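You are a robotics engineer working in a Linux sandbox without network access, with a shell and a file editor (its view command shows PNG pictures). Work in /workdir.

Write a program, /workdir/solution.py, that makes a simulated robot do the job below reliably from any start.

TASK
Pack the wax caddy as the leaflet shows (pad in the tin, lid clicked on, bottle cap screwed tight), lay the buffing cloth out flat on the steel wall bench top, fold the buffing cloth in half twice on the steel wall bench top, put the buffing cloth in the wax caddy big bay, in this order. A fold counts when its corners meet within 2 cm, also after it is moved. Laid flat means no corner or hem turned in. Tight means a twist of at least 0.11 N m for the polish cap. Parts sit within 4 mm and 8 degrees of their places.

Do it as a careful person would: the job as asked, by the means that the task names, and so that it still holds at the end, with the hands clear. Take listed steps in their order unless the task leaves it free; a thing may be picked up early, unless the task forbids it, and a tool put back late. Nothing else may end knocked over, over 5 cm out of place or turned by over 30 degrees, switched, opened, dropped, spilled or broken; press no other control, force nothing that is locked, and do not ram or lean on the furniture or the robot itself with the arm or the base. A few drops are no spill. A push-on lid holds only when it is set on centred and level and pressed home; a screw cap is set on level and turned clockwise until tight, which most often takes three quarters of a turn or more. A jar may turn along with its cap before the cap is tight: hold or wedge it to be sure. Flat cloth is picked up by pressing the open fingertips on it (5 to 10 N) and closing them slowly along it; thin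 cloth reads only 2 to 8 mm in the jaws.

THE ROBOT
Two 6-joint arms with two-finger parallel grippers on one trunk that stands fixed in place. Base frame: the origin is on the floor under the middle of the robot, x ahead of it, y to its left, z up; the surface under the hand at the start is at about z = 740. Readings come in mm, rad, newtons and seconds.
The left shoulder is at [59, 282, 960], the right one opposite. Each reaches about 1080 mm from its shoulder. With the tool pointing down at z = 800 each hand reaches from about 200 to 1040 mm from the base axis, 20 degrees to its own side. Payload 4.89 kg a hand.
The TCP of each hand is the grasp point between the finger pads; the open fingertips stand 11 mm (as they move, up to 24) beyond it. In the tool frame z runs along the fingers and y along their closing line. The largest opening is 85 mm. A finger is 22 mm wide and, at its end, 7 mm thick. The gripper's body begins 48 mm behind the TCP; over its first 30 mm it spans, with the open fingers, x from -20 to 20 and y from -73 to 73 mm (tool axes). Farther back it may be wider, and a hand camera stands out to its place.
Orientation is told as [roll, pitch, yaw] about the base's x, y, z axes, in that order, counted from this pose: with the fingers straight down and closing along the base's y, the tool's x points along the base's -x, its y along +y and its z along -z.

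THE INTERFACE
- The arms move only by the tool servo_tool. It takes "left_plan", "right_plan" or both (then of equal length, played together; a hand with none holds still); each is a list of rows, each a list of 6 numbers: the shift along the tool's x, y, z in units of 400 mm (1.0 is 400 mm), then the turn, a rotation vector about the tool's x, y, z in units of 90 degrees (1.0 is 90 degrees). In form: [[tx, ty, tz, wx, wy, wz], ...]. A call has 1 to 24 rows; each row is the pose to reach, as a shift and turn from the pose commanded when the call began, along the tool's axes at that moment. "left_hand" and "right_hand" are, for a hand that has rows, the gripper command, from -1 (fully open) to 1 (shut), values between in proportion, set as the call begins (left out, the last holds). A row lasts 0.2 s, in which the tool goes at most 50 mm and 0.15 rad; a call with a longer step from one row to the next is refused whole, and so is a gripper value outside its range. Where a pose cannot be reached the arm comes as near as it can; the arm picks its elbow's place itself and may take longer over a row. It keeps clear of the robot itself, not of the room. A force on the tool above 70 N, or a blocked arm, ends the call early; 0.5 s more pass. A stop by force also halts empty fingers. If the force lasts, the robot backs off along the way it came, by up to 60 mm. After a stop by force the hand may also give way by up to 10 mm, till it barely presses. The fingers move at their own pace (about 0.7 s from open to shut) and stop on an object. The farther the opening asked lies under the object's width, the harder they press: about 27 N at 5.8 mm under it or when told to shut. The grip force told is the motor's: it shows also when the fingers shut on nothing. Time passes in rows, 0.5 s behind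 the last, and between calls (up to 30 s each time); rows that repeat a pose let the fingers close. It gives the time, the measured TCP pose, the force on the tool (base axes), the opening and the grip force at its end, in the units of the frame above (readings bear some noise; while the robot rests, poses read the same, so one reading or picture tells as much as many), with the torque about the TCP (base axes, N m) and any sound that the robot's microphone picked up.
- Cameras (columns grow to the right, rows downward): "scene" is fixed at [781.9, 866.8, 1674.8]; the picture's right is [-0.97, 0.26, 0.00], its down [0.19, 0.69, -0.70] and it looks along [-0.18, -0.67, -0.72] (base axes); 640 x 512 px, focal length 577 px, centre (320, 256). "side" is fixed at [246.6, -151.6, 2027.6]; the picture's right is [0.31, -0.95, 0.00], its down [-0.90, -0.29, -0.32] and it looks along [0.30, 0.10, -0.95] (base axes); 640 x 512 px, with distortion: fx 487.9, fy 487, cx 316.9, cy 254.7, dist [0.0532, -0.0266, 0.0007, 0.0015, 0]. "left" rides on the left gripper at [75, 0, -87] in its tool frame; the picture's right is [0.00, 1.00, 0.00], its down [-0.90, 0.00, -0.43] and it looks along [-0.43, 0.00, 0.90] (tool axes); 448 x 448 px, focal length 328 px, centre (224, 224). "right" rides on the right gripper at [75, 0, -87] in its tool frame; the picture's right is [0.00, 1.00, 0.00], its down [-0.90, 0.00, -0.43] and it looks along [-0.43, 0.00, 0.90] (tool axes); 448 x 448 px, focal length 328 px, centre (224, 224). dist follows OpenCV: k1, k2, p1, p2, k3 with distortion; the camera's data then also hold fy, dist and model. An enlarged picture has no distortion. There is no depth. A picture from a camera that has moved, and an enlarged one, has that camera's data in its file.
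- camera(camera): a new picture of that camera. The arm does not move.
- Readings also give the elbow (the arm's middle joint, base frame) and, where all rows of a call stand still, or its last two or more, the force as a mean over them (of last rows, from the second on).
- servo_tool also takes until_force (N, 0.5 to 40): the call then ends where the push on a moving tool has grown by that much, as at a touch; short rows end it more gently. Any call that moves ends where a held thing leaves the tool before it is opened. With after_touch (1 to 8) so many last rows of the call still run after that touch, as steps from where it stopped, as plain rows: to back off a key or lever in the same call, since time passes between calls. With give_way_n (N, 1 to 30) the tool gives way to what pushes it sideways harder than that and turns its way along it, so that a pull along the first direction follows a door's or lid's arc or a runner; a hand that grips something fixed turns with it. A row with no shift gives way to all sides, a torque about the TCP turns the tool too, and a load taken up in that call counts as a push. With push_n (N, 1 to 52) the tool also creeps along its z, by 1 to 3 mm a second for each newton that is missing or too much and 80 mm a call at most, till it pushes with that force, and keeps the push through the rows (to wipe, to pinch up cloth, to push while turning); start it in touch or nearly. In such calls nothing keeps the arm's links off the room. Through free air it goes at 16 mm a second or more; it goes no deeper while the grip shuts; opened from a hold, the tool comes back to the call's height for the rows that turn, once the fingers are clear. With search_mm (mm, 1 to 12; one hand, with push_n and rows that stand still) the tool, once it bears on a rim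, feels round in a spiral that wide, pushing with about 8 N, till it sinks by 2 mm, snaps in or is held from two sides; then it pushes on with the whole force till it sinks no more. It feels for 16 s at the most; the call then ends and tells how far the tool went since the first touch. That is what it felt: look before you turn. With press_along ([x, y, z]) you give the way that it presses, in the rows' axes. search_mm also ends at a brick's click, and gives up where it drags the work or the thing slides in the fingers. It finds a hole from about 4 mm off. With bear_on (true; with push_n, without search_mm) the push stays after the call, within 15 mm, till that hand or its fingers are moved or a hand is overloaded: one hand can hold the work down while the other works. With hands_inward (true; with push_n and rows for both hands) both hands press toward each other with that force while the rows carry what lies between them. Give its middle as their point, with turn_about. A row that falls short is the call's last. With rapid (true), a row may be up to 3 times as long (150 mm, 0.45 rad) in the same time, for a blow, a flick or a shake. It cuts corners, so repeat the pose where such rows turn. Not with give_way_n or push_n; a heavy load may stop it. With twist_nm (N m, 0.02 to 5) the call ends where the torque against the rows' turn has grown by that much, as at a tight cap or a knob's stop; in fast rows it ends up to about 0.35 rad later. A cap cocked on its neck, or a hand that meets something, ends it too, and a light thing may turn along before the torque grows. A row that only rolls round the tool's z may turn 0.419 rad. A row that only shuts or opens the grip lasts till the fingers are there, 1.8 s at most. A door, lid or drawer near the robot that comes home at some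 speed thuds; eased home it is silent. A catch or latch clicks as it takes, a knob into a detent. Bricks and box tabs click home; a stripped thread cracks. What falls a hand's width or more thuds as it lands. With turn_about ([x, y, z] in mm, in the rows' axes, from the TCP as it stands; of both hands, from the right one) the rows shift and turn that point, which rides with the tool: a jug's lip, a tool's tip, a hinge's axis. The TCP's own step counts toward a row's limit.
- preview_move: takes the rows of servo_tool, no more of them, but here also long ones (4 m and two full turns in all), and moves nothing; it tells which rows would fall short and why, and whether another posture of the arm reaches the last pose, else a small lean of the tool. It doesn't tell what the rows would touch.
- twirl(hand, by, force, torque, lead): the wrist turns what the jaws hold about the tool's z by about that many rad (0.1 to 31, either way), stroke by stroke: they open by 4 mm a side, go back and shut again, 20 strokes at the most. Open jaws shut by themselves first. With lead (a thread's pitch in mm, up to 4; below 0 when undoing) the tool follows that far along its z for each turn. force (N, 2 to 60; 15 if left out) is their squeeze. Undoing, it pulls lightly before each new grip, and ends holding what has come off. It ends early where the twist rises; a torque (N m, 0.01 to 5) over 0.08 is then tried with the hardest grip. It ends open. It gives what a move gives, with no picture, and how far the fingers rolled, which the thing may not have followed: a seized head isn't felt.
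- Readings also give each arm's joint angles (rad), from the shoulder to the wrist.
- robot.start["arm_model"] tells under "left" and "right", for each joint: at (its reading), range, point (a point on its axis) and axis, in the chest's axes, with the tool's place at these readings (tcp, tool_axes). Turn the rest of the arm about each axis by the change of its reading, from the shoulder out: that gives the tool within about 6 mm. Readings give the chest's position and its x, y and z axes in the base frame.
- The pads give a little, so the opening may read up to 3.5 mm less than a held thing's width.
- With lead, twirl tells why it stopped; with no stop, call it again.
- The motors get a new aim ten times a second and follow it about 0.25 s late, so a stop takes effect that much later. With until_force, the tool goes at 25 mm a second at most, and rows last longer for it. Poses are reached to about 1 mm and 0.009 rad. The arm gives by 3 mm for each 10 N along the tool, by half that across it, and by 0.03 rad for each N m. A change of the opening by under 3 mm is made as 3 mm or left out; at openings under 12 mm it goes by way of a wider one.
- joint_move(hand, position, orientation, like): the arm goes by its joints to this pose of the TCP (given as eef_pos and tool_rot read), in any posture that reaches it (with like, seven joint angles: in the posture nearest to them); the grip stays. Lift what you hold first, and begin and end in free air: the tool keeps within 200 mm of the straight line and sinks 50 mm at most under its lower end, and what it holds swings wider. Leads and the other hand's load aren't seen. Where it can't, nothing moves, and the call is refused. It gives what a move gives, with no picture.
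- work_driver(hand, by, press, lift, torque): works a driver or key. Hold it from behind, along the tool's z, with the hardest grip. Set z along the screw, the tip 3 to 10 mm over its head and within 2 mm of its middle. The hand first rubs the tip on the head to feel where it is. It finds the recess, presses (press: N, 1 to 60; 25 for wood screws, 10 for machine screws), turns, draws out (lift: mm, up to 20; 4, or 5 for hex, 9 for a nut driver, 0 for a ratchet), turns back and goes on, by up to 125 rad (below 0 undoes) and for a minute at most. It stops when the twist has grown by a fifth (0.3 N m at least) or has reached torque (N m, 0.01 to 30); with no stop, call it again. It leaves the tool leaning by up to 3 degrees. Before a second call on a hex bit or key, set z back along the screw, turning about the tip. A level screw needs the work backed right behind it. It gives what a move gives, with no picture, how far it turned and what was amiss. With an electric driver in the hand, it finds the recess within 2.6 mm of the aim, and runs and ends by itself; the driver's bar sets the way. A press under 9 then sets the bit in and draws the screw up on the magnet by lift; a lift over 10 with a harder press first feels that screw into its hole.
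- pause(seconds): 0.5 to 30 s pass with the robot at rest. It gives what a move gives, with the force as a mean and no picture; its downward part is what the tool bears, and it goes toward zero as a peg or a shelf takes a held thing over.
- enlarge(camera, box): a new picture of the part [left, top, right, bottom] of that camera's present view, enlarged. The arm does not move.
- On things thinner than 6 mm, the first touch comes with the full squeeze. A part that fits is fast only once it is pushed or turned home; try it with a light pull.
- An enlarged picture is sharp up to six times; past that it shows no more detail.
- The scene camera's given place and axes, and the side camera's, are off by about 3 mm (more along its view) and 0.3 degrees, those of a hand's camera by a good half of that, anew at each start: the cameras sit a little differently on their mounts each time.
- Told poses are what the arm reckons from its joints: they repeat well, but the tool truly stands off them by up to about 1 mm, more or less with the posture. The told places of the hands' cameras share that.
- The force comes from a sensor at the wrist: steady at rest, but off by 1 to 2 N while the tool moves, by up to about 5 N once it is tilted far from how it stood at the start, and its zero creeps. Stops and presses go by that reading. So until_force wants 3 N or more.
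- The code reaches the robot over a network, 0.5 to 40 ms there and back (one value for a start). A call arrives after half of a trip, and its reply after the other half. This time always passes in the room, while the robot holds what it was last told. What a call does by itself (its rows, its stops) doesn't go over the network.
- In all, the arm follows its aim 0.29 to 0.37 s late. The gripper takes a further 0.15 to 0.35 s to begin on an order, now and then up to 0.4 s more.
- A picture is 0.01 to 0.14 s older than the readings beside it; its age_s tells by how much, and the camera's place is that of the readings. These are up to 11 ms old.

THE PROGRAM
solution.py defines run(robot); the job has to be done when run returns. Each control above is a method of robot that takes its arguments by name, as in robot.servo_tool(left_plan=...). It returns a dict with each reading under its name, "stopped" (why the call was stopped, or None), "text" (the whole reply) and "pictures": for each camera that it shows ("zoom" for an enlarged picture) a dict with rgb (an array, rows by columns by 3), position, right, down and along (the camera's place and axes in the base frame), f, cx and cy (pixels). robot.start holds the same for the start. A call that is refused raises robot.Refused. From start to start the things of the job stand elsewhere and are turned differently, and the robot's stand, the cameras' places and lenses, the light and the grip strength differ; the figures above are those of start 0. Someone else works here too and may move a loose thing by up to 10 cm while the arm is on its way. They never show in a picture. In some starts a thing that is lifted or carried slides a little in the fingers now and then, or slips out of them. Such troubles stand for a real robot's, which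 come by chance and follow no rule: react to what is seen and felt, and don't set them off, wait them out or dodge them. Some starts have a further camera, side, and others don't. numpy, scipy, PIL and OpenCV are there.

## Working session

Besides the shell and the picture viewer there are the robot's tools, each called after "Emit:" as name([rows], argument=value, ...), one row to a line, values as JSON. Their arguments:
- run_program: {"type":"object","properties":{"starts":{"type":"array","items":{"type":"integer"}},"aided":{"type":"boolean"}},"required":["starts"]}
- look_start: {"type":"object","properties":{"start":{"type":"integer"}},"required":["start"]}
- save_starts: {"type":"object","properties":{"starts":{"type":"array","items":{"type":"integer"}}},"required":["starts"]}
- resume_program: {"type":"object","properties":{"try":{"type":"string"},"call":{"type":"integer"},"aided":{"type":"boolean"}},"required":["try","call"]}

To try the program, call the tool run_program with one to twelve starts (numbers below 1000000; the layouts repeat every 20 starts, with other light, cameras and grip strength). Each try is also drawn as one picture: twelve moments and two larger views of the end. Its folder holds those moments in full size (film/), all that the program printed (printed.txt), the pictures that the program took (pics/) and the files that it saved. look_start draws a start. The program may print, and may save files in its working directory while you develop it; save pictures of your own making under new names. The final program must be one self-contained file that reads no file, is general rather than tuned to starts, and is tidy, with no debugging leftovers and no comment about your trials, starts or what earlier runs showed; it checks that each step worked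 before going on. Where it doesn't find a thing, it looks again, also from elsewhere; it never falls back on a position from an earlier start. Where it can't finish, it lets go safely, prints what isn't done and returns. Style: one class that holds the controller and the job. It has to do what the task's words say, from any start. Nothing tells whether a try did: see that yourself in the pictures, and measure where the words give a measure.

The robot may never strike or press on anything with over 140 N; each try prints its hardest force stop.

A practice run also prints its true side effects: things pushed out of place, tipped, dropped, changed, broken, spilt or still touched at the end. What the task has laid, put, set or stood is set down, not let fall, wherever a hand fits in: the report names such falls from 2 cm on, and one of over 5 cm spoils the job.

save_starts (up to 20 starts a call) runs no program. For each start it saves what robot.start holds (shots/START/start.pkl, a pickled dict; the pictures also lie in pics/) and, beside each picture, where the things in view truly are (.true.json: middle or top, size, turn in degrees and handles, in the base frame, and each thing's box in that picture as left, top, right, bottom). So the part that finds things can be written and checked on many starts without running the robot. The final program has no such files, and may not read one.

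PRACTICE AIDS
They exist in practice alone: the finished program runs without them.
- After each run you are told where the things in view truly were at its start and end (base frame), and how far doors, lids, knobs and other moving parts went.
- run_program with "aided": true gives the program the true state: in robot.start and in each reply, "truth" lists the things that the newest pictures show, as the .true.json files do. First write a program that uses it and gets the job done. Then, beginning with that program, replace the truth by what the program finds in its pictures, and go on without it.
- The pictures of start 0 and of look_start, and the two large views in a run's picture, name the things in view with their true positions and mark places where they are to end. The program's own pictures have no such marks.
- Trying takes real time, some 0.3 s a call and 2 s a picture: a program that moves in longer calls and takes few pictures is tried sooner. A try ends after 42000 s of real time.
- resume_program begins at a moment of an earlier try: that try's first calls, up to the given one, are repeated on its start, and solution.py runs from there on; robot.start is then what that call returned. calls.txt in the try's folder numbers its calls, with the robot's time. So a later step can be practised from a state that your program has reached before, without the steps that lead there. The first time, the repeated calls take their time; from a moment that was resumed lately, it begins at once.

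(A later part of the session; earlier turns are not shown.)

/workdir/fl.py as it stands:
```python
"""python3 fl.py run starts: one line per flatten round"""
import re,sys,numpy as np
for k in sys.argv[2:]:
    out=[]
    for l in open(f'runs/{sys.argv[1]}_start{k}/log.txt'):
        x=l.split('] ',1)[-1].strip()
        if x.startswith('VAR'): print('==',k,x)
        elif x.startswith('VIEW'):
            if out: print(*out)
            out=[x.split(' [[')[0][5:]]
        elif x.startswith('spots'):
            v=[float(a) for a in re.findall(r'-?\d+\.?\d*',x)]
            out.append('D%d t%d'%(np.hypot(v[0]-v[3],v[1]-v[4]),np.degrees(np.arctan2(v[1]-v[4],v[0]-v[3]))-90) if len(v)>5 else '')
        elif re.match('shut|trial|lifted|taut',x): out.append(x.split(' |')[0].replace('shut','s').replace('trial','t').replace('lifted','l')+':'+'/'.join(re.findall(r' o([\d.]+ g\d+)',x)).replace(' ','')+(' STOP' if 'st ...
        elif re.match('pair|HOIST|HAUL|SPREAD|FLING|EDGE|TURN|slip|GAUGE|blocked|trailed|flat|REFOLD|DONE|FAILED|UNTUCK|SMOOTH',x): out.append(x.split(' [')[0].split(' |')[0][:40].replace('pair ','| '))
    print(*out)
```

View /workdir/m1.png

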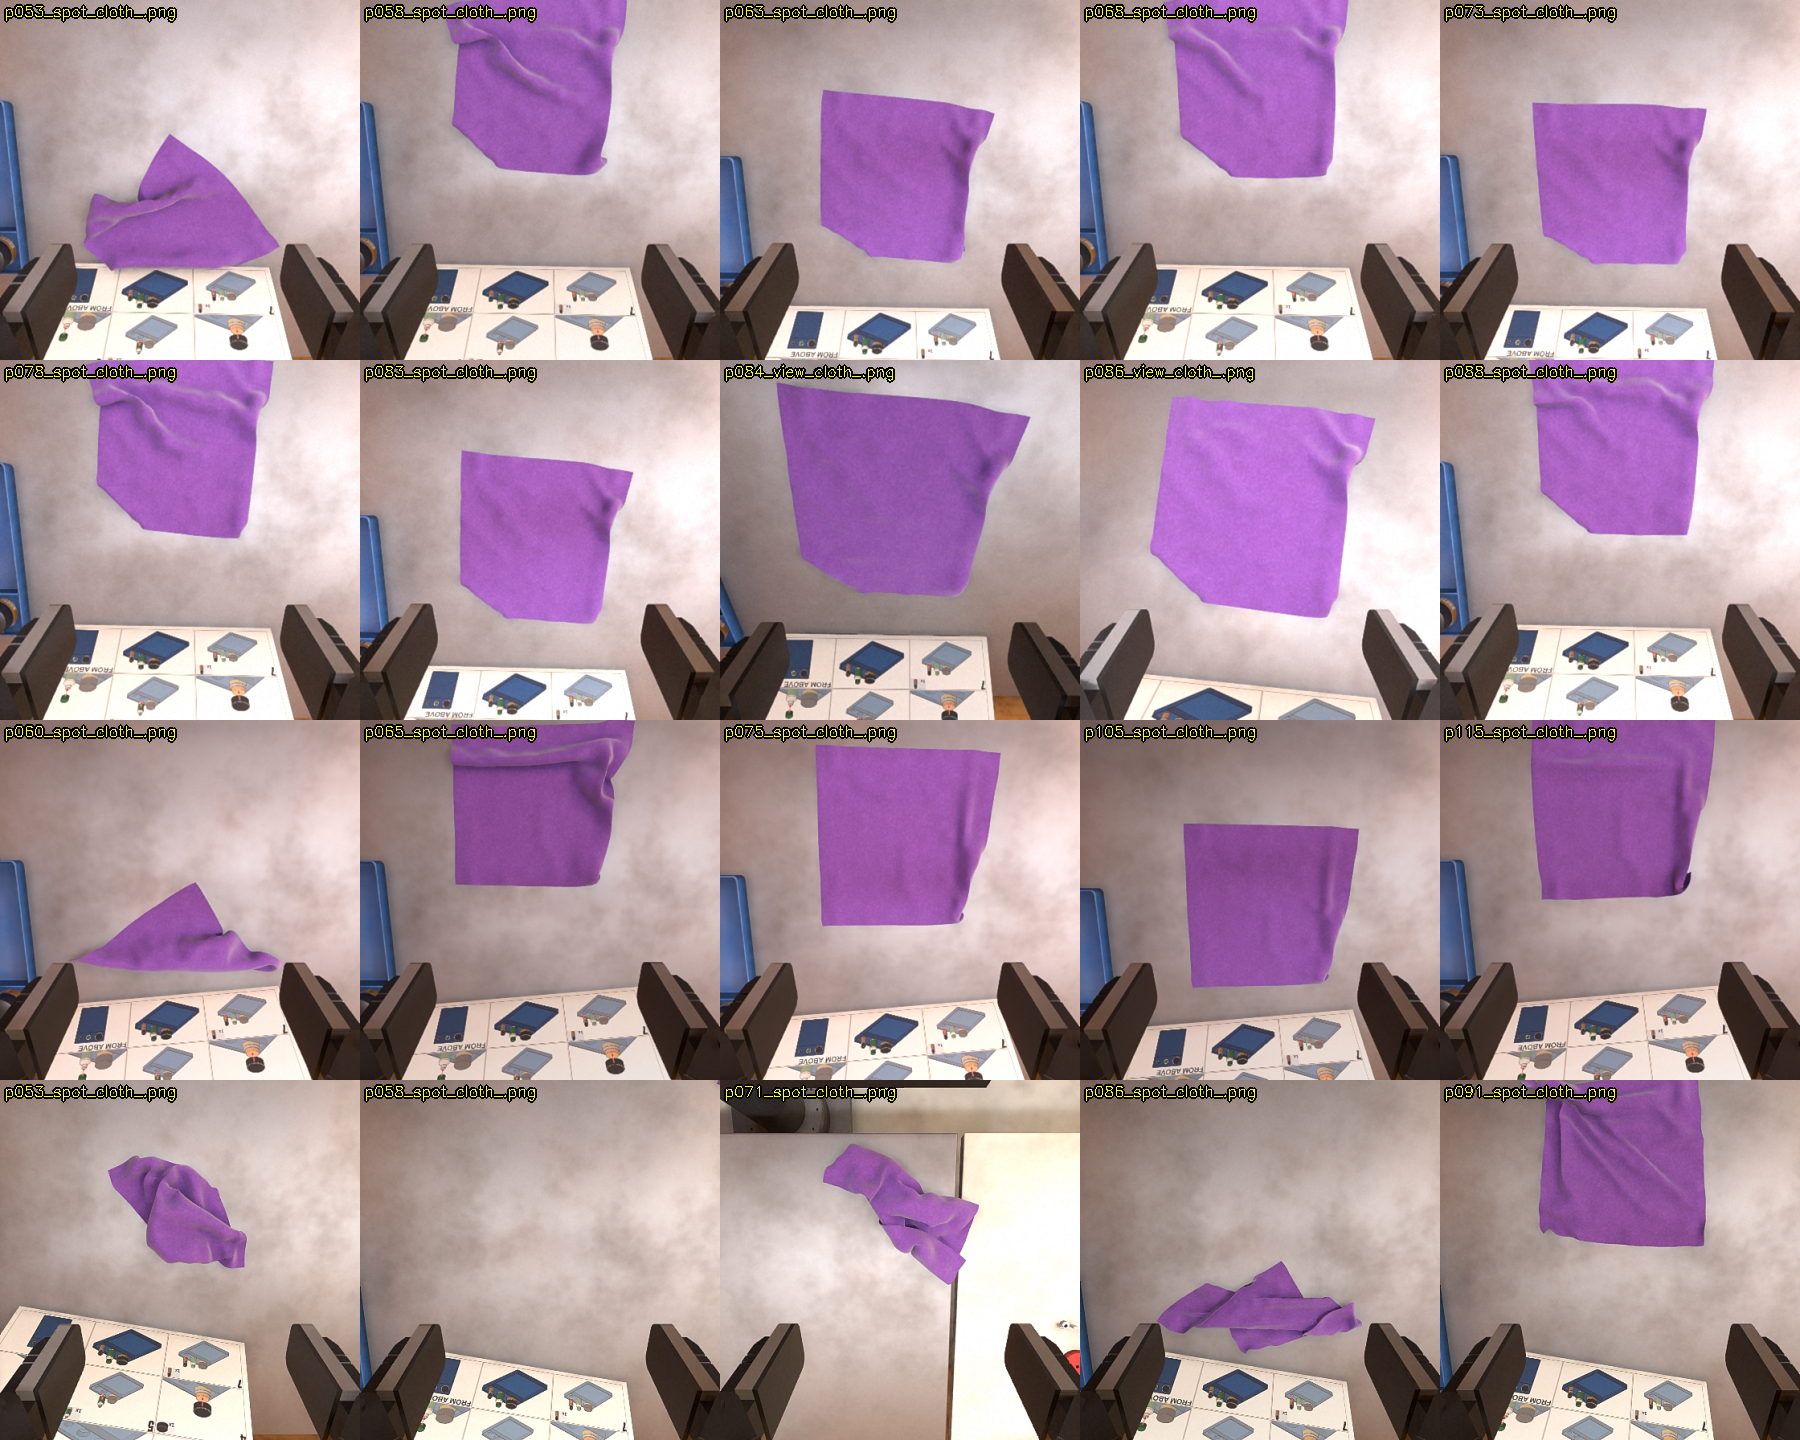

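```bash
cd /workdir && sed -i 's/UNTUCK|SMOOTH/UNCURL/' fl.py && python3 fl.py 056 100 101 102 103 104 105 107 110 111 | sed -E 's/ (s|t|l):[0-9./g]+//g; s/GAUGE.*//' | cut -c1-150; python3 fl.py 051 88 89 90 91 92 93 94 95 96 97 98 99 | sed -E 's/ (s|t|l):[0-9./g]+//g; s/GAUGE.*//; s/( [0-9.]+(T[0-9])?){1,2} \|/ |/' | cut -c1-120
```

```text
== 100 VAR
p45 0.301 0.3 804.0 0.6T3 5.7 7.4T1 10.1 10.5 | 45.8 1 HOIST  trailed
p50 0.345 0.36 803.0 0.9T1 1.3T3 7.7 | 4.3 -1 SPREAD D239 t-55 taut 355:2.4g37/2.8g10 STOP FLING
p55 0.725 0.73 764.0 0.7T3 0.7T2 1.7T1 7.1 | 1.5 1 SPREAD D230 t-43 taut 214:2.4g38/2.4g15 STOP FLING
p60 0.909 0.91 769.0 0.6T2 0.6T3 1.0T1 7.1 9.0 flat? side 255 dent 13 HAUL
p65 0.979 0.98 748.0 0.4T3 0.7T2 1.2T0 1.3T1 flat? side 287 dent 0 
== 101 VAR
p50 0.303 0.31 805.0 0.4T3 5.1 7.2T1 7.3 9.0 | 49.0 -1 HOIST  trailed
p55 0.323 0.33 795.0 0.6T1 0.8T3 6.8 | 2.2 1 SPREAD D225 t-53 taut 365:2.5g16/2.5g40 STOP FLING
p60 0.624 0.64 766.0 0.5T3 0.9T0 1.3T1 | 1.4 -1 SPREAD D218 t36 taut 212:2.5g41/2.5g31 STOP FLING
p65 0.931 0.95 762.0 0.3T2 1.7T0 1.8T1 2.0T3 8.5 flat? side 269 dent 12 HAUL
p70 0.982 0.98 748.0 0.2T2 1.4T3 1.5T1 1.7T0 flat? side 283 dent 1 
== 102 VAR
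p50 0.292 0.3 794.0 0.3T3 4.6 6.7 7.0T1 7.7 | 65.2 1 HOIST  trailed
p55 0.296 0.31 796.0 0.7T3 1.1T1 1.2 5.5 7.2T0 | 2.8 -1 SPREAD D197 t-29 taut 354:2.0g18/2.8g10 STOP FLING
p60 0.587 0.59 771.0 0.4T3 1.5T1 1.6T2 8.6 | 2.9 1 SPREAD D178 t-37 taut 213:2.8g9/2.4g20 STOP FLING
p65 0.905 0.91 763.0 0.9T0 1.1T1 1.3T2 1.4T3 6.8 flat? side 263 dent 11 HAUL
p70 0.995 1.0 753.0 0.8T0 1.2T1 1.7T2 2.5T3 flat? side 291 dent 5 
== 103 VAR
p53 0.314 0.32 797.0 0.4T3 5.5T1 5.8 10.2 10.6 | 27.3 1 HOIST  trailed
p58 0.274 0.28 786.0 1.0 1.3T3 3.6T1 5.1 6.8 | 6.8 -1 SPREAD D227 t-48 taut 280:2.2g26/3.2g26 STOP FLING
p63 0.589 0.58 774.0 0.4T2 0.7T1 1.3T3 9.9 10.9 | 2.2 1 SPREAD D228 t-48 taut 213:2.9g11/2.9g4 STOP FLING
p68 0.850 0.86 761.0 0.7T1 0.7T3 2.1T0 3.9 4.1T2 HAUL
p73 0.987 0.98 753.0 0.7T1 1.5T3 1.7T0 3.4T2 flat? side 290 dent 4 
== 104 VAR
p46 0.324 0.33 790.0 0.7T3 4.8 5.8 6.2T1 9.8 | 31.8 1 HOIST  trailed
p51 0.334 0.34 794.0 0.7T3 1.0T1 3.8 4.4 6.3 | 2.6 -1 SPREAD D249 t-40 taut 361:2.4g19/2.4g19 STOP FLING
p56 0.658 0.65 760.0 0.4T3 0.6T2 2.0T1 5.0 5.2 | 1.1 1 SPREAD D225 t-42 taut 213:2.8g8/2.8g4 STOP FLING
p61 0.934 0.92 759.0 1.0T3 1.0T0 1.1T2 1.9T1 8.2 flat? side 267 dent 17 HAUL
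p66 1.006 0.98 748.0 0.9T0 1.2T3 1.6T2 2.2T1 flat? side 294 dent 1 
== 105 VAR
p47 0.308 0.31 807.0 1.0T3 5.6 6.6 6.6T1 10.0 | 48.8 1 HOIST  trailed
p52 0.330 0.35 790.0 0.6T1 1.2T3 3.7 5.0 6.7 | 2.3 -1 SPREAD D235 t-35 taut 350:2.2g33/2.9g7 STOP FLING
p58 0.799 0.8 764.0 0.6T2 1.0T1 1.5T3 3.8 | 1.7 1 SPREAD D233 t46 taut 213:2.9g12/2.5g27 STOP FLING
p63 0.939 0.93 761.0 1.0T0 1.2T2 1.4T3 1.5T1 8.6 flat? side 266 dent 21 HAUL
p68 0.997 0.99 747.0 1.1T0 1.5T3 2.0T1 2.2T2 flat? side 290 dent 2 
== 107 VAR

p82 0.349 0.36 792.0 0.3T3 1.5 6.5 6.6T1 9.3 | 80.4 -1 HOIST  trailed
p87 0.333 0.34 797.0 1.2T3 2.3 6.0 7.4T1 | 6.3 -1 SPREAD D219 t-39 taut 316:2.3g36/1.9g35 STOP FLING
p92 0.741 0.73 761.0 0.7T2 1.0T1 2.4T3 11.4 | 1.8 1 SPREAD D236 t35 taut 214:2.3g37/2.7g5 STOP FLING
p97 0.992 0.98 747.0 0.6T1 0.9T2 1.5T3 1.6T0 flat? side 290 dent 2 
== 110 VAR
p56 0.307 0.31 802.0 0.3T3 3.4 5.4 6.4 8.5T1 | 24.6 1 HOIST  trailed
p61 0.355 0.37 807.0 0.8T1 1.8T3 3.3 3.3 4.7 | 3.6 -1 SPREAD D243 t-45 taut 358:2.7g6/2.3g42 STOP FLING
p67 0.795 0.77 788.0 0.3T2 1.2T3 1.6T1 13.4 | 1.6 1 SPREAD D231 t-40 taut 212:2.3g42/2.3g43 STOP FLING
p72 0.943 0.94 758.0 0.5T2 0.7T3 1.3T1 2.7T0 flat? side 264 dent 15 HAUL
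p77 1.000 0.99 747.0 1.0T3 1.0T2 1.8T1 2.6T0 flat? side 290 dent 1 
== 111 VAR
p42 0.298 0.3 794.0 0.6T3 0.8 5.1T1 8.3 9.5 | 3.5 -1 HOIST  trailed
p47 0.354 0.36 791.0 1.1T3 3.6 4.9 5.2T1 6.3 | 6.7 -1 SPREAD D200 t-38 taut 335:2.8g11/2.3g11 STOP FLING
p52 0.751 0.75 771.0 1.2T2 1.8T3 1.9T1 5.4 10.2 | 3.1 1 SPREAD D235 t-51 taut 213:2.3g40/2.3g40 STOP FLING
p57 0.870 0.88 768.0 0.7T1 0.8T2 1.5T3 HAUL
p62 0.980 0.99 748.0 0.5T1 1.1T2 1.1T3 1.9T0 flat? side 287 dent 1 
== 88 VAR 7.5 3 BAF
p45 0.302 0.31 804.0 0.7T3 4.4 6.3T1 | 65.0 -1 HOIST  trailed
p50 0.327 0.34 787.0 0.8T3 4.3 4.6T0 | 6.3 -1 SPREAD D220 t-43 taut 313:2.4g28/2.4g29 STOP FLING
p55 0.685 0.69 764.0 0.4T3 0.7T2 1.4T1 | 1.2 1 SPREAD D233 t-57 taut 213:2.8g7/2.4g28 STOP FLING
p60 0.869 0.87 768.0 0.6T2 0.7T1 0.9T3 1.2T0 9.5 HAUL
p65 1.001 1.0 747.0 0.4T0 0.6T2 0.7T1 0.7T3 flat? side 289 dent 2 
== 89 VAR 5.0 3 FGB
p44 0.299 0.3 804.0 0.2T3 5.5 5.7 | 22.2 -1 HOIST  trailed
p49 0.359 0.37 792.0 0.8T1 1.2T3 3.7 | 3.3 1 SPREAD D249 t-48 taut 359:2.3g27/2.3g27 STOP FLING
p54 0.629 0.64 762.0 0.1T3 | 1.0 -1 SPREAD D230 t37 taut 213:2.3g28/2.3g27 STOP FLING
p59 0.829 0.83 773.0 0.2T2 0.6T3 1.1T0 1.3T1 12.0 HAUL
p64 0.992 0.99 748.0 0.3T2 0.8T3 1.5T1 1.5T0 flat? side 291 dent 2 
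== 90 VAR 7.5 6 BFA
p50 0.307 0.31 802.0 0.3T3 6.2 6.5 | 25.2 1 HOIST  trailed
p55 0.362 0.37 791.0 0.7T1 1.8T3 4.8 | 6.0 1 SPREAD D220 t-51 taut 342:3.2g4/2.4g25 STOP FLING
p60 0.682 0.68 761.0 0.7T3 0.9T1 2.7T0 | 3.6 -1 SPREAD D225 t39 taut 212:2.4g24/2.4g24 STOP FLING
p65 0.881 0.88 763.0 0.1T2 1.7T1 2.0T0 2.1T3 9.1 HAUL
p70 0.991 0.99 749.0 0.8T2 1.2T3 1.6T1 2.3T0 flat? side 285 dent 1 
== 91 VAR 5.0 6 FBG
p41 0.294 0.3 794.0 0.3T3 1.1 5.2T1 | 3.8 -1 SPREAD D157 t-17 taut 120:2.4g20/2.0g20 STOP FLING
p46 0.457 0.47 778.0 0.4T0 4.3T2 6.7 | 9.5 -1 SPREAD D229 t47
p51 0.425 0.43 777.0 0.4T0 4.9T2 5.8T3 | 9.7 1 SPREAD D228 t55
p56 0.401 0.41 779.0 1.3T0 4.6 4.6 | 10.6 1 SPREAD D197 t47
p61 0.386 0.4 779.0 0.9T0 4.8 5.8T3 | 16.5 -1 HOIST  trailed
p66 0.259 0.27 808.0 1.3T1 2.8T0 3.4 | 8.7 -1 SPREAD D208 t-47 taut 254:2.0g4/2.8g3 STOP FLING
p71 0.228 0.24 786.0 4.4T0 4.4 4.6 | 11.9 1 SPREAD D164 t2 taut 244:2.4g20/2.0g20 STOP FLING
p76 0.351 0.37 784.0 1.2T3 2.8T0 2.8 | 5.0 -1 SPREAD D167 t23
p81 0.350 0.36 783.0 1.5T3 1.9T0 2.6 | 8.4 -1 SPREAD D176 t11 taut 186:2.0g20/2.0g20 STOP FLING
p86 0.350 0.37 783.0 4.2 4.9 5.1T0 | 12.3 1 SPREAD D183 t-42 taut 214:2.4g10/2.4g20 STOP FLING
p91 0.852 0.85 766.0 1.1T0 1.2T3 5.8 6.5T1 7.2 HAUL
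p96 0.928 0.93 762.0 1.2T3 1.6T0 5.1 7.1T1 flat? side 272 dent | 4.9 -1 SPREAD D220 t-265 taut 213:2.4g21/2.8g5 STOP EDG
p101 0.938 0.94 760.0 1.5T0 3.4T2 3.5 4.2 5.9T1 flat? side 267 dent 2 HAUL FAILED Unfinished('the cloth could not b
== 92 VAR 7.5 3 ABF
p56 0.303 0.3 788.0 4.0T3 4.3 4.8 | 29.6 1 HOIST  trailed
p61 0.266 0.26 788.0 2.9 4.6 5.7 | 18.1 -1 HOIST 
p66 0.270 0.27 788.0 3.4 3.7 3.9 | 15.3 -1 HOIST  trailed
p71 0.236 0.24 812.0 1.2 3.0 3.9 | 16.9 -1 HOIST  trailed
p76 0.263 0.27 794.0 3.7 4.4 5.3 | 18.4 -1 HOIST  trailed
p81 0.282 0.29 801.0 2.5 3.7 4.9 | 11.1 -1 SPREAD D206 t60 taut 210:3.3g29/1.5g29 STOP FLING
p86 0.319 0.31 782.0 2.5 4.9T0 5.1 | 9.4 -1 SPREAD D214 t6
p91 0.298 0.31 782.0 4.0T1 4.3T0 4.5 | 9.4 1 SPREAD D188 t25 taut 198:2.1g30/2.4g26 STOP FLING
p96 0.672 0.67 770.0 0.5T0 2.8T1 3.1 | 3.7 1 SPREAD D221 t2 taut 213:2.4g10/2.7g4 STOP FLING
p101 0.857 0.85 759.0 1.2T0 1.5T1 2.9 5.5 6.1 HAUL
p106 0.924 0.92 755.0 0.6 1.5T0 2.0T1 4.4 6.0 flat? side 252 dent | 3.7 1 SPREAD D228 t-5 taut 213:2.7g6/2.7g6 STOP FLIN
p111 0.866 0.86 758.0 0.9T0 1.2 1.5T1 4.8 5.0 HAUL
p116 0.937 0.93 755.0 0.9 1.3T0 1.6T1 4.8 6.0 flat? side 251 dent | 3.0 1 SPREAD D231 t-4 taut 213:2.4g29/2.4g29 STOP FL
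== 93 VAR 5.0 3 GFB
  FAILED PACK Unfinished('the cap could no
p174 0.422 0.43 781.0 0.7T3 2.3 4.1 | 71.3 1 HOIST  trailed
p179 0.392 0.4 796.0 1.3T1 2.0T3 2.8 | 5.8 1 SPREAD D203 t-37 taut 274:3.2g44/2.5g43 STOP FLING
p184 0.680 0.69 759.0 0.6T3 0.9T1 | 1.6 -1 SPREAD D231 t36 taut 213:2.9g8/2.5g43 STOP FLING
p189 0.886 0.89 766.0 0.7T2 1.1T0 1.5T1 1.7T3 8.9 HAUL
p194 0.983 0.99 748.0 0.3T2 0.7T0 1.0T1 1.4T3 flat? side 288 dent 3 
== 94 VAR 7.5 6 BAF
p42 0.304 0.32 805.0 0.5T3 5.6 5.6 | 13.5 1 HOIST  trailed
p47 0.321 0.33 793.0 0.8T3 5.1T1 7.0 | 6.5 -1 SPREAD D179 t-35 taut 276:2.8g4/2.8g4 STOP FLING
p52 0.793 0.8 762.0 0.6T2 0.6T1 0.8T3 | 1.2 1 SPREAD D235 t26 taut 213:2.5g40/2.5g17 STOP FLING
p57 0.944 0.95 756.0 1.0T1 1.2T3 1.9T2 3.0T0 flat? side 280 dent 5 HAUL
p62 0.984 0.99 749.0 0.7T3 1.1T1 1.5T2 1.6T0 flat? side 288 dent 2 
== 95 VAR 5.0 6 FGB
p41 0.342 0.34 794.0 0.4T3 5.9 6.6T1 | 34.9 1 HOIST  trailed
p46 0.308 0.31 790.0 1.4T3 | 7.4 -1 SPREAD D187 t-31 taut 249:2.0g21/1.5g22 STOP FLING
p51 0.479 0.47 780.0 0.3T2 1.1T3 2.3 | 5.9 -1 SPREAD D208 t3
p56 0.476 0.47 779.0 0.3T2 2.4 3.8 | 5.5 -1 SPREAD D196 t48
p61 0.448 0.45 778.0 0.7T2 2.8 3.8 | 11.8 -1 SPREAD D195 t48
p66 0.440 0.44 781.0 0.8T2 2.8 3.2 | 9.1 1 SPREAD D192 t-22 taut 222:4.8g14/2.4g21 STOP FLING
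p71 0.380 0.38 784.0 1.2T1 1.8 2.1T0 | 4.3 -1 SPREAD D211 t10 taut 357:3.2g7/2.8g7 STOP FLING
p76 0.401 0.4 768.0 0.4T2 4.7 4.9T3 | 7.6 1 SPREAD D176 t-36 taut 212:2.4g21/2.8g6 STOP FLING
p81 0.782 0.78 770.0 0.7T2 1.1T0 1.2T1 3.9T3 5.1 HAUL
p86 0.975 0.96 753.0 1.1T0 1.1T2 1.2T1 4.1T3 flat? side 281 dent 2
p91 0.953 0.94 751.0 1.0T1 1.0T0 1.0T2 2.8T3 flat? side 286 dent 2
p96 0.938 0.93 751.0 0.7T1 1.0T2 1.0T0 2.5T3 flat? side 285 dent 4 HAUL
p101 0.939 0.93 751.0 0.9T1 0.9T2 1.1T0 2.7T3 flat? side 284 dent | 2.1 -1 SPREAD D226 t10 taut 213:2.8g7/2.8g8 STOP EDG
== 96 VAR 7.5 3 BFA
p41 0.302 0.31 802.0 1.0T3 4.6T0 6.0 | 58.1 -1 HOIST  trailed
p46 0.303 0.32 790.0 0.5T3 0.7T1 | 5.9 -1 SPREAD D260 t-43
p51 0.287 0.3 790.0 0.5T1 1.2T3 4.8 | 5.7 1 SPREAD D216 t-43
p56 0.281 0.29 792.0 0.6T3 1.3T1 4.1 | 9.4 -1 SPREAD D225 t-45 taut 326:2.8g9/2.8g21 STOP FLING
p61 0.395 0.41 785.0 1.4 1.5T1 1.9T2 | 3.8 1 SPREAD D185 t-30 taut 186:3.2g4/2.8g6 STOP FLING
p66 0.746 0.76 768.0 0.4T2 1.4T1 3.8 | 2.2 -1 SPREAD D226 t-78 taut 214:2.8g4/2.8g5 STOP FLING
p71 0.870 0.88 757.0 0.5T0 1.3T1 1.8T2 5.5 7.2 HAUL
p76 0.891 0.9 756.0 0.3T0 1.2T1 1.7T2 1.8 HAUL
p81 0.942 0.95 754.0 0.4T0 1.3T2 1.6T1 3.2 flat? side 263 dent | 2.8 -1 SPREAD D231 t-269 taut 215:2.4g5/3.2g2 STOP EDGE
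p86 0.952 0.96 755.0 1.0T2 1.3T0 1.5T1 4.5 flat? side 273 dent 1
p91 0.919 0.92 755.0 1.1T0 1.2T2 1.4T1 3.5 flat? side 270 dent 3 HAUL
p96 0.940 0.95 755.0 0.6T2 0.9T0 1.1T1 3.6 flat? side 275 dent 1 HAUL
p101 0.946 0.97 755.0 0.8T2 0.8T0 1.6T1 3.5 flat? side 276 dent | 3.2 -1 SPREAD D233 t-88 taut 213:2.4g20/2.4g20 STOP ED
== 97 VAR 5.0 3 FBG
p41 0.305 0.31 801.0 0.1T3 5.8 | 25.3 1 HOIST  trailed
p46 0.316 0.32 792.0 0.9T3 | 3.6 -1 SPREAD D240 t-48 taut 364:2.9g10/2.6g42 STOP FLING
p51 0.716 0.7 775.0 0.4T3 0.5T2 | 1.1 1 SPREAD D231 t-38 taut 213:2.6g40/2.9g12 STOP FLING
p56 0.907 0.91 761.0 1.4T3 1.4T1 1.6T2 2.0T0 flat? side 247 dent 21 HAUL
p61 0.998 0.99 748.0 0.8T0 0.9T3 1.4T1 1.6T2 flat? side 290 dent 1 
== 98 VAR 7.5 6 ABF
p41 0.302 0.31 794.0 4.9 5.9T3 6.4 | 23.1 1 HOIST  trailed
p46 0.228 0.24 809.0 0.7T3 2.6 5.1 | 9.8 -1 SPREAD D147 t-28 taut 223:2.0g33/3.2g6 STOP FLING
p51 0.359 0.37 778.0 0.6T2 2.8T3 3.5 | 6.4 1 SPREAD D219 t-45 taut 338:2.4g33/2.8g11 STOP FLING
p56 0.328 0.35 771.0 2.2T3 3.7 3.8 | 8.8 -1 SPREAD D163 t-25 taut 213:2.4g14/1.6g32 STOP EDGE
p61 0.919 0.93 757.0 0.7T1 1.7T3 3.0T2 4.2T0 flat? side 275 dent 4 HAUL
p66 0.955 0.97 755.0 0.7T1 1.6T3 2.8T2 3.3T0 flat? side 278 dent 6 HAUL
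p71 0.972 0.98 755.0 0.7T1 1.6T2 2.3T3 4.1T0 flat? side 286 dent 2
p76 0.902 0.9 754.0 0.8T1 1.8T2 1.9T3 4.2T0 flat? side 277 dent | 3.5 -1 SPREAD D233 t-90 taut 213:2.8g5/2.0g32 STOP EDG
p81 0.942 0.95 754.0 1.4T3 2.2T1 3.5T2 4.2T0 flat? side 280 dent 4 HAUL
p86 0.965 0.98 753.0 0.5T3 1.1T1 2.4T2 3.0T0 flat? side 280 dent 3 
== 99 VAR 5.0 6 GFB
p41 0.311 0.31 807.0 0.9T3 6.1 6.6 | 31.7 -1 HOIST  trailed
p46 0.321 0.33 789.0 1.0T1 1.2T3 4.1 | 3.5 -1 SPREAD D250 t-46 taut 352:2.3g43/2.3g43 STOP FLING
p51 0.672 0.66 767.0 0.8T2 0.9T3 | 1.7 1 SPREAD D236 t-42 taut 212:2.3g43/2.9g4 STOP FLING
p56 0.952 0.94 756.0 1.3T3 1.4T1 1.7T0 3.7T2 flat? side 280 dent 3
p61 0.939 0.93 753.0 1.0T3 1.5T1 1.6T0 2.4T2 flat? side 282 dent 10 HAUL
p66 0.980 0.96 749.0 1.4T3 1.7T0 2.3T1 3.2T2 flat? side 288 dent 5
p71 0.954 0.94 749.0 0.9T3 1.3T0 1.6T1 2.7T2 flat? side 285 dent 8 HAUL
p76 0.987 0.98 747.0 1.0T3 1.5T0 1.5T1 2.5T2 flat? side 294 dent 5 
```

```bash
cd /workdir; ls -d runs/04[0-9]* runs/05[0-3]* | sed 's/runs\///' | tr '\n' ' '; echo; for d in runs/04[0-9]_start* ; do if [ -f $d/log.txt ]; then n=$(grep -c VIEW $d/log.txt); if [ $n -gt 5 ]; then echo $d $(grep VIEW $d/log.txt | sed -E 's/^\[ *[0-9]+ +([0-9]+)\.[0-9]\] VIEW (p[0-9]+) 0?([0-9.]{3}).*/\2@\1:\3/' | tr '\n' ' '); fi; fi; done; grep -n "enlarge" runs/056_start106/calls.txt | awk -F'[: ]' '$3>470 && $3<483'
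```

```text
040_start9 041_start9 042_start9 043_start9 044_start64 044_start65 044_start66 044_start67 044_start68 044_start69 044_start70 044_start71 044_start72 044_start73 044_start74 044_start75 045_start4 046_start76 046_start77 046_start78 046_start79 046_start80 046_start81 046_start82 046_start83 046_start84 046_start85 046_start86 046_start87 047_start82 048_start76 049_start76 050_start76 051_start88 051_start89 051_start90 051_start91 051_start92 051_start93 051_start94 051_start95 051_start96 051_start97 051_start98 051_start99 052_start89 053_start4 
runs/044_start64 p13@82:.31 p18@112:.32 p23@150:.61 p28@188:.80 p33@225:.85 p38@261:.72 p43@284:.67 p48@320:.52 p53@358:.37 p58@381:.38 p63@420:.74
runs/044_start65 p13@86:.31 p18@121:.44 p23@161:.65 p28@200:.88 p33@217:.89 p38@252:.84 p43@289:.90 p48@325:.79 p53@363:.94 p58@391:.95 p63@433:.68
runs/044_start66 p13@82:.30 p18@113:.36 p23@151:.84 p28@189:.89 p33@206:.95 p38@243:.94 p43@261:.97 p48@293:.74 p53@330:.91 p58@347:.97 p63@385:.92
runs/044_start67 p13@84:.39 p18@118:.31 p23@143:.30 p28@167:.29 p33@206:.37 p38@243:.43 p43@283:.84 p48@320:.64 p53@358:.80 p58@394:.64 p63@428:.59
runs/044_start68 p13@80:.30 p31@122:.34 p36@156:.46 p41@192:.69 p46@214:.67 p51@252:.72 p56@289:.69 p61@326:.74 p66@361:.76 p71@397:.75 p76@438:.66
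runs/044_start69 p13@86:.29 p18@121:.56 p23@160:.60 p28@199:.92 p33@215:.95 p38@252:.82 p43@294:.98 p48@314:.99 p56@358:.40 p61@383:.48 p66@423:.96
runs/044_start70 p13@83:.30 p18@102:.31 p23@121:.31 p28@151:.40 p33@186:.70 p38@224:.66 p43@265:.76 p48@303:.92 p53@321:.94 p58@354:.87 p63@390:.94
runs/044_start71 p13@85:.29 p18@124:.51 p23@150:.49 p28@178:.48 p33@213:.71 p38@250:.84 p43@286:.75 p48@322:.96 p53@344:.93 p58@381:.66 p63@414:.88
runs/044_start72 p13@81:.29 p18@112:.40 p23@145:.61 p28@181:.68 p33@219:.73 p38@259:.83 p43@284:.83 p48@316:.69 p53@351:.60 p58@390:.67 p63@427:.86
runs/044_start73 p13@84:.29 p18@120:.40 p23@162:.46 p28@187:.45 p33@226:.90 p38@261:.76 p43@301:.44 p48@339:.79 p53@373:.85 p58@408:.70 p63@449:.53
runs/044_start74 p13@82:.31 p18@105:.31 p23@128:.31 p28@161:.34 p33@202:.75 p38@236:.96 p43@254:.99 p51@296:.50 p56@335:.47 p61@373:.49 p66@412:.93
runs/044_start75 p13@87:.33 p18@122:.50 p23@161:.67 p28@199:.95 p33@232:.95 p38@249:.97 p43@284:.71 p48@323:.49 p53@361:.89 p58@389:.91 p63@427:.96
runs/046_start77 p13@89:.31 p18@121:.32 p23@160:.45 p28@201:.81 p33@218:.99 p41@263:.40 p46@310:.33 p51@351:.91 p56@368:.98 p64@414:.39
runs/046_start78 p13@89:.30 p18@121:.26 p23@160:.32 p28@201:.65 p33@240:.52 p38@281:.43 p43@321:.33 p48@360:.50 p53@390:.51 p58@437:.74
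runs/046_start79 p13@76:.30 p18@110:.29 p23@152:.68 p28@192:.86 p33@208:.98 p41@251:.39 p46@299:.76 p51@340:.84 p56@356:.98 p64@399:.39
runs/046_start80 p13@90:.30 p18@127:.35 p23@170:.66 p28@209:.90 p33@225:.97 p38@242:.99 p46@288:.39 p51@312:.49 p56@352:.42 p61@392:.56
runs/046_start81 p13@80:.30 p18@115:.32 p23@156:.58 p28@197:.86 p33@213:.98 p41@257:.39 p46@298:.41 p51@340:.46 p56@382:.83 p61@398:.97
runs/046_start82 p13@89:.29 p18@125:.28 p23@168:.42 p28@202:.82 p33@219:.99 p41@267:.51 p46@307:.44 p51@348:.96 p56@365:.99 p61@382:1.0
runs/046_start83 p13@88:.31 p18@126:.28 p23@165:.37 p28@206:.83 p33@225:.96 p38@241:.97 p46@286:.39 p51@332:.33 p56@373:.36 p61@411:.38
runs/046_start84 p13@84:.32 p18@118:.33 p23@158:.66 p28@198:.95 p33@215:.99 p41@260:.50 p46@302:.46 p51@345:.46 p56@391:.55 p61@432:.48
runs/046_start85 p13@84:.30 p18@117:.36 p23@160:.65 p28@204:.96 p33@224:.96 p38@267:.96 p43@285:.96 p48@328:.97 p53@348:.94 p58@364:.97
runs/046_start86 p13@84:.30 p18@117:.27 p23@159:.63 p28@197:.57 p33@234:.61 p38@271:.65 p43@311:.62 p48@350:.33 p53@392:.20 p58@422:.18
runs/046_start87 p13@88:.39 p18@119:.31 p24@163:.63 p29@205:.61 p34@250:.48 p39@292:.43 p44@313:.44 p49@337:.42 p54@368:.19 p59@400:.20
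294:294 475.1 s enlarge
296:296 476.5 s enlarge
298:298 478.1 s enlarge
300:300 479.7 s enlarge
302:302 481.2 s enlarge
```

```bash
cd /workdir && cat > /tmp/chain.py <<'EOF'
import numpy as np
from scipy.optimize import differential_evolution
def sim(paths,order=2,drag=0.5,n=8,L=290.):
    """paths (B,K,2): rows of 0.2 s, first = start. gives last-link slope from vertical at touch, tip vx, tip x max, hand z"""
    B,K,_=paths.shape; dt=.002; l=L/n
    P=paths[:,0,None,:]+np.stack([np.zeros(n+1),-l*np.arange(n+1)],-1); V=np.zeros_like(P)
    a=paths[:,0].copy(); b=a.copy(); out=np.full((B,5),np.nan); xmax=np.full(B,-1e9)
    for i in range(int((K*.2+.8)/dt)):
        u=min(i*dt/.2,K-1.0001); k=int(u); aim=paths[:,k]+(u-k)*(paths[:,k+1]-paths[:,k])
        if order==2: a+=(aim-a)*dt/.115; b+=(a-b)*dt/.115
        elif order==1: b+=(aim-b)*dt/.22
        else: a+=(aim-a)*dt/.06; b+=(a-b)*dt/.06
        T=np.gradient(P,axis=1); T/=np.linalg.norm(T,axis=2,keepdims=True); Vn=V-(V*T).sum(2,keepdims=True)*T
        V=V+dt*(np.array([0,-9810.])-drag*Vn*(1+np.linalg.norm(Vn,axis=2,keepdims=True)/300)); Q=P+dt*V; Q[:,0]=b
        for _ in range(12):
            for s in (0,1):
                d=Q[:,s+1::2]-Q[:,s:-1:2]; e=d*(1-l/np.linalg.norm(d,axis=2,keepdims=True))/2
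                Q[:,s+1::2]-=e; Q[:,s:-1:2]+=e; Q[:,0]=b
        V=(Q-P)/dt; P=Q; live=np.isnan(out[:,0]); xmax=np.where(live,np.maximum(xmax,P[:,-1,0]-(P[:,-1,1])/2.75),xmax)
        hit=live&(P[:,-1,1]<8); d=P[:,-1]-P[:,-3]
        out[hit]=np.stack([np.degrees(np.arctan2(d[:,0],-d[:,1])),V[:,-1,0],P[:,-1,0],b[:,0],b[:,1]],-1)[hit]
        if not np.isnan(out[:,0]).any(): break
    return out,xmax
def show(p):
    p=np.array(p,float); print(p.astype(int).tolist(),np.linalg.norm(np.diff(p,axis=0),axis=1).round())
    for o,d in ((2,.3),(2,2),(1,.5),(3,.5)):
        r,x=sim(p[None],o,d); print('  ',o,d,'angle,vx,tipx,hx,hz',r[0].round(),'xmax',x[0].round())
if __name__=='__main__':
    show([(195,312),(53,280),(-67,195),(-132,115),(-162,70)])
    show([(-150,335),(-5,340),(140,335),(15,262),(-85,160),(-150,80)])
    rng=np.random.default_rng(0)
    def mk(z):
        st=z[:,2:].reshape(len(z),-1,2); steps=np.stack([st[...,0]*np.cos(st[...,1]),st[...,0]*np.sin(st[...,1])],-1)
        p=np.concatenate([z[:,None,:2],z[:,None,:2]+np.cumsum(steps,1)],1); p[...,1]=np.clip(p[...,1],50,400); p[...,0]=np.clip(p[...,0],-190,195); return p
    for K,m in ((5,[-150,335,147,0,147,0,147,-2.5,147,-2.3,100,-2.2]),(7,[140,335,147,3.14,147,3.14,147,0,147,0,147,-2.5,147,-2.3,100,-2.2])):
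        m=np.array(m,float); sd=np.array([40,20]+[25,.4]*K)
        for it in range(9):
            z=m+sd*rng.standard_normal((260,len(m))); z[:,2::2]=np.clip(z[:,2::2],0,147); z[:,1]=np.clip(z[:,1],312,380); p=mk(z); sc=[]
            for o,d in ((2,.3),(2,2),(1,.5)):
                r,x=sim(p,o,d); sc.append(np.nan_to_num(np.minimum(r[:,0],80)-.5*np.maximum(0,x-230)-.05*np.maximum(0,r[:,1]+100)-.3*np.maximum(0,-120-r[:,3]),nan=-99))
            sc=np.min(sc,0)+.3*np.mean(sc,0); e=z[np.argsort(-sc)[:25]]; m=e.mean(0); sd=.3*sd+.8*e.std(0)
        show(mk(m[None])[0])
EOF
timeout 400 python3 /tmp/chain.py
```

```text
[[195, 312], [53, 280], [-67, 195], [-132, 115], [-162, 70]] [146. 147. 103.  54.]
   2 0.3 angle,vx,tipx,hx,hz [  25. -216.  186.   89.  281.] xmax 189.0
   2 2 angle,vx,tipx,hx,hz [  20. -164.  188.   87.  280.] xmax 189.0
   1 0.5 angle,vx,tipx,hx,hz [  26. -209.  187.   91.  281.] xmax 189.0
   3 0.5 angle,vx,tipx,hx,hz [  47. -549.  166.   23.  253.] xmax 189.0
[[-150, 335], [-5, 340], [140, 335], [15, 262], [-85, 160], [-150, 80]] [145. 145. 145. 143. 103.]
   2 0.3 angle,vx,tipx,hx,hz [  61. -743.  164.  -36.  207.] xmax 191.0
   2 2 angle,vx,tipx,hx,hz [-19. 551.  35.  45. 292.] xmax 32.0
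   1 0.5 angle,vx,tipx,hx,hz [  57. -510.  156.  -26.  226.] xmax 165.0
   3 0.5 angle,vx,tipx,hx,hz [  85. -877.  138.  -69.  174.] xmax 206.0
[[-115, 320], [18, 289], [156, 321], [12, 310], [-100, 221], [-71, 99]] [137. 142. 145. 143. 126.]
   2 0.3 angle,vx,tipx,hx,hz [  58. -990.  118.  -52.  227.] xmax 190.0
   2 2 angle,vx,tipx,hx,hz [  47. -334.  117.  -40.  247.] xmax 125.0
   1 0.5 angle,vx,tipx,hx,hz [  49. -815.  117.  -42.  241.] xmax 167.0
   3 0.5 angle,vx,tipx,hx,hz [   79. -1088.    87.   -81.   198.] xmax 208.0
[[134, 344], [1, 339], [-123, 367], [13, 342], [149, 337], [13, 318], [-106, 244], [-86, 120]] [133. 128. 139. 135. 137. 141. 126.]
   2 0.3 angle,vx,tipx,hx,hz [   64. -1033.   110.   -70.   216.] xmax 183.0
   2 2 angle,vx,tipx,hx,hz [  44. -340.   95.  -55.  251.] xmax 115.0
   1 0.5 angle,vx,tipx,hx,hz [  48. -782.  108.  -57.  237.] xmax 161.0
   3 0.5 angle,vx,tipx,hx,hz [  68. -951.   89.  -91.  198.] xmax 187.0
```

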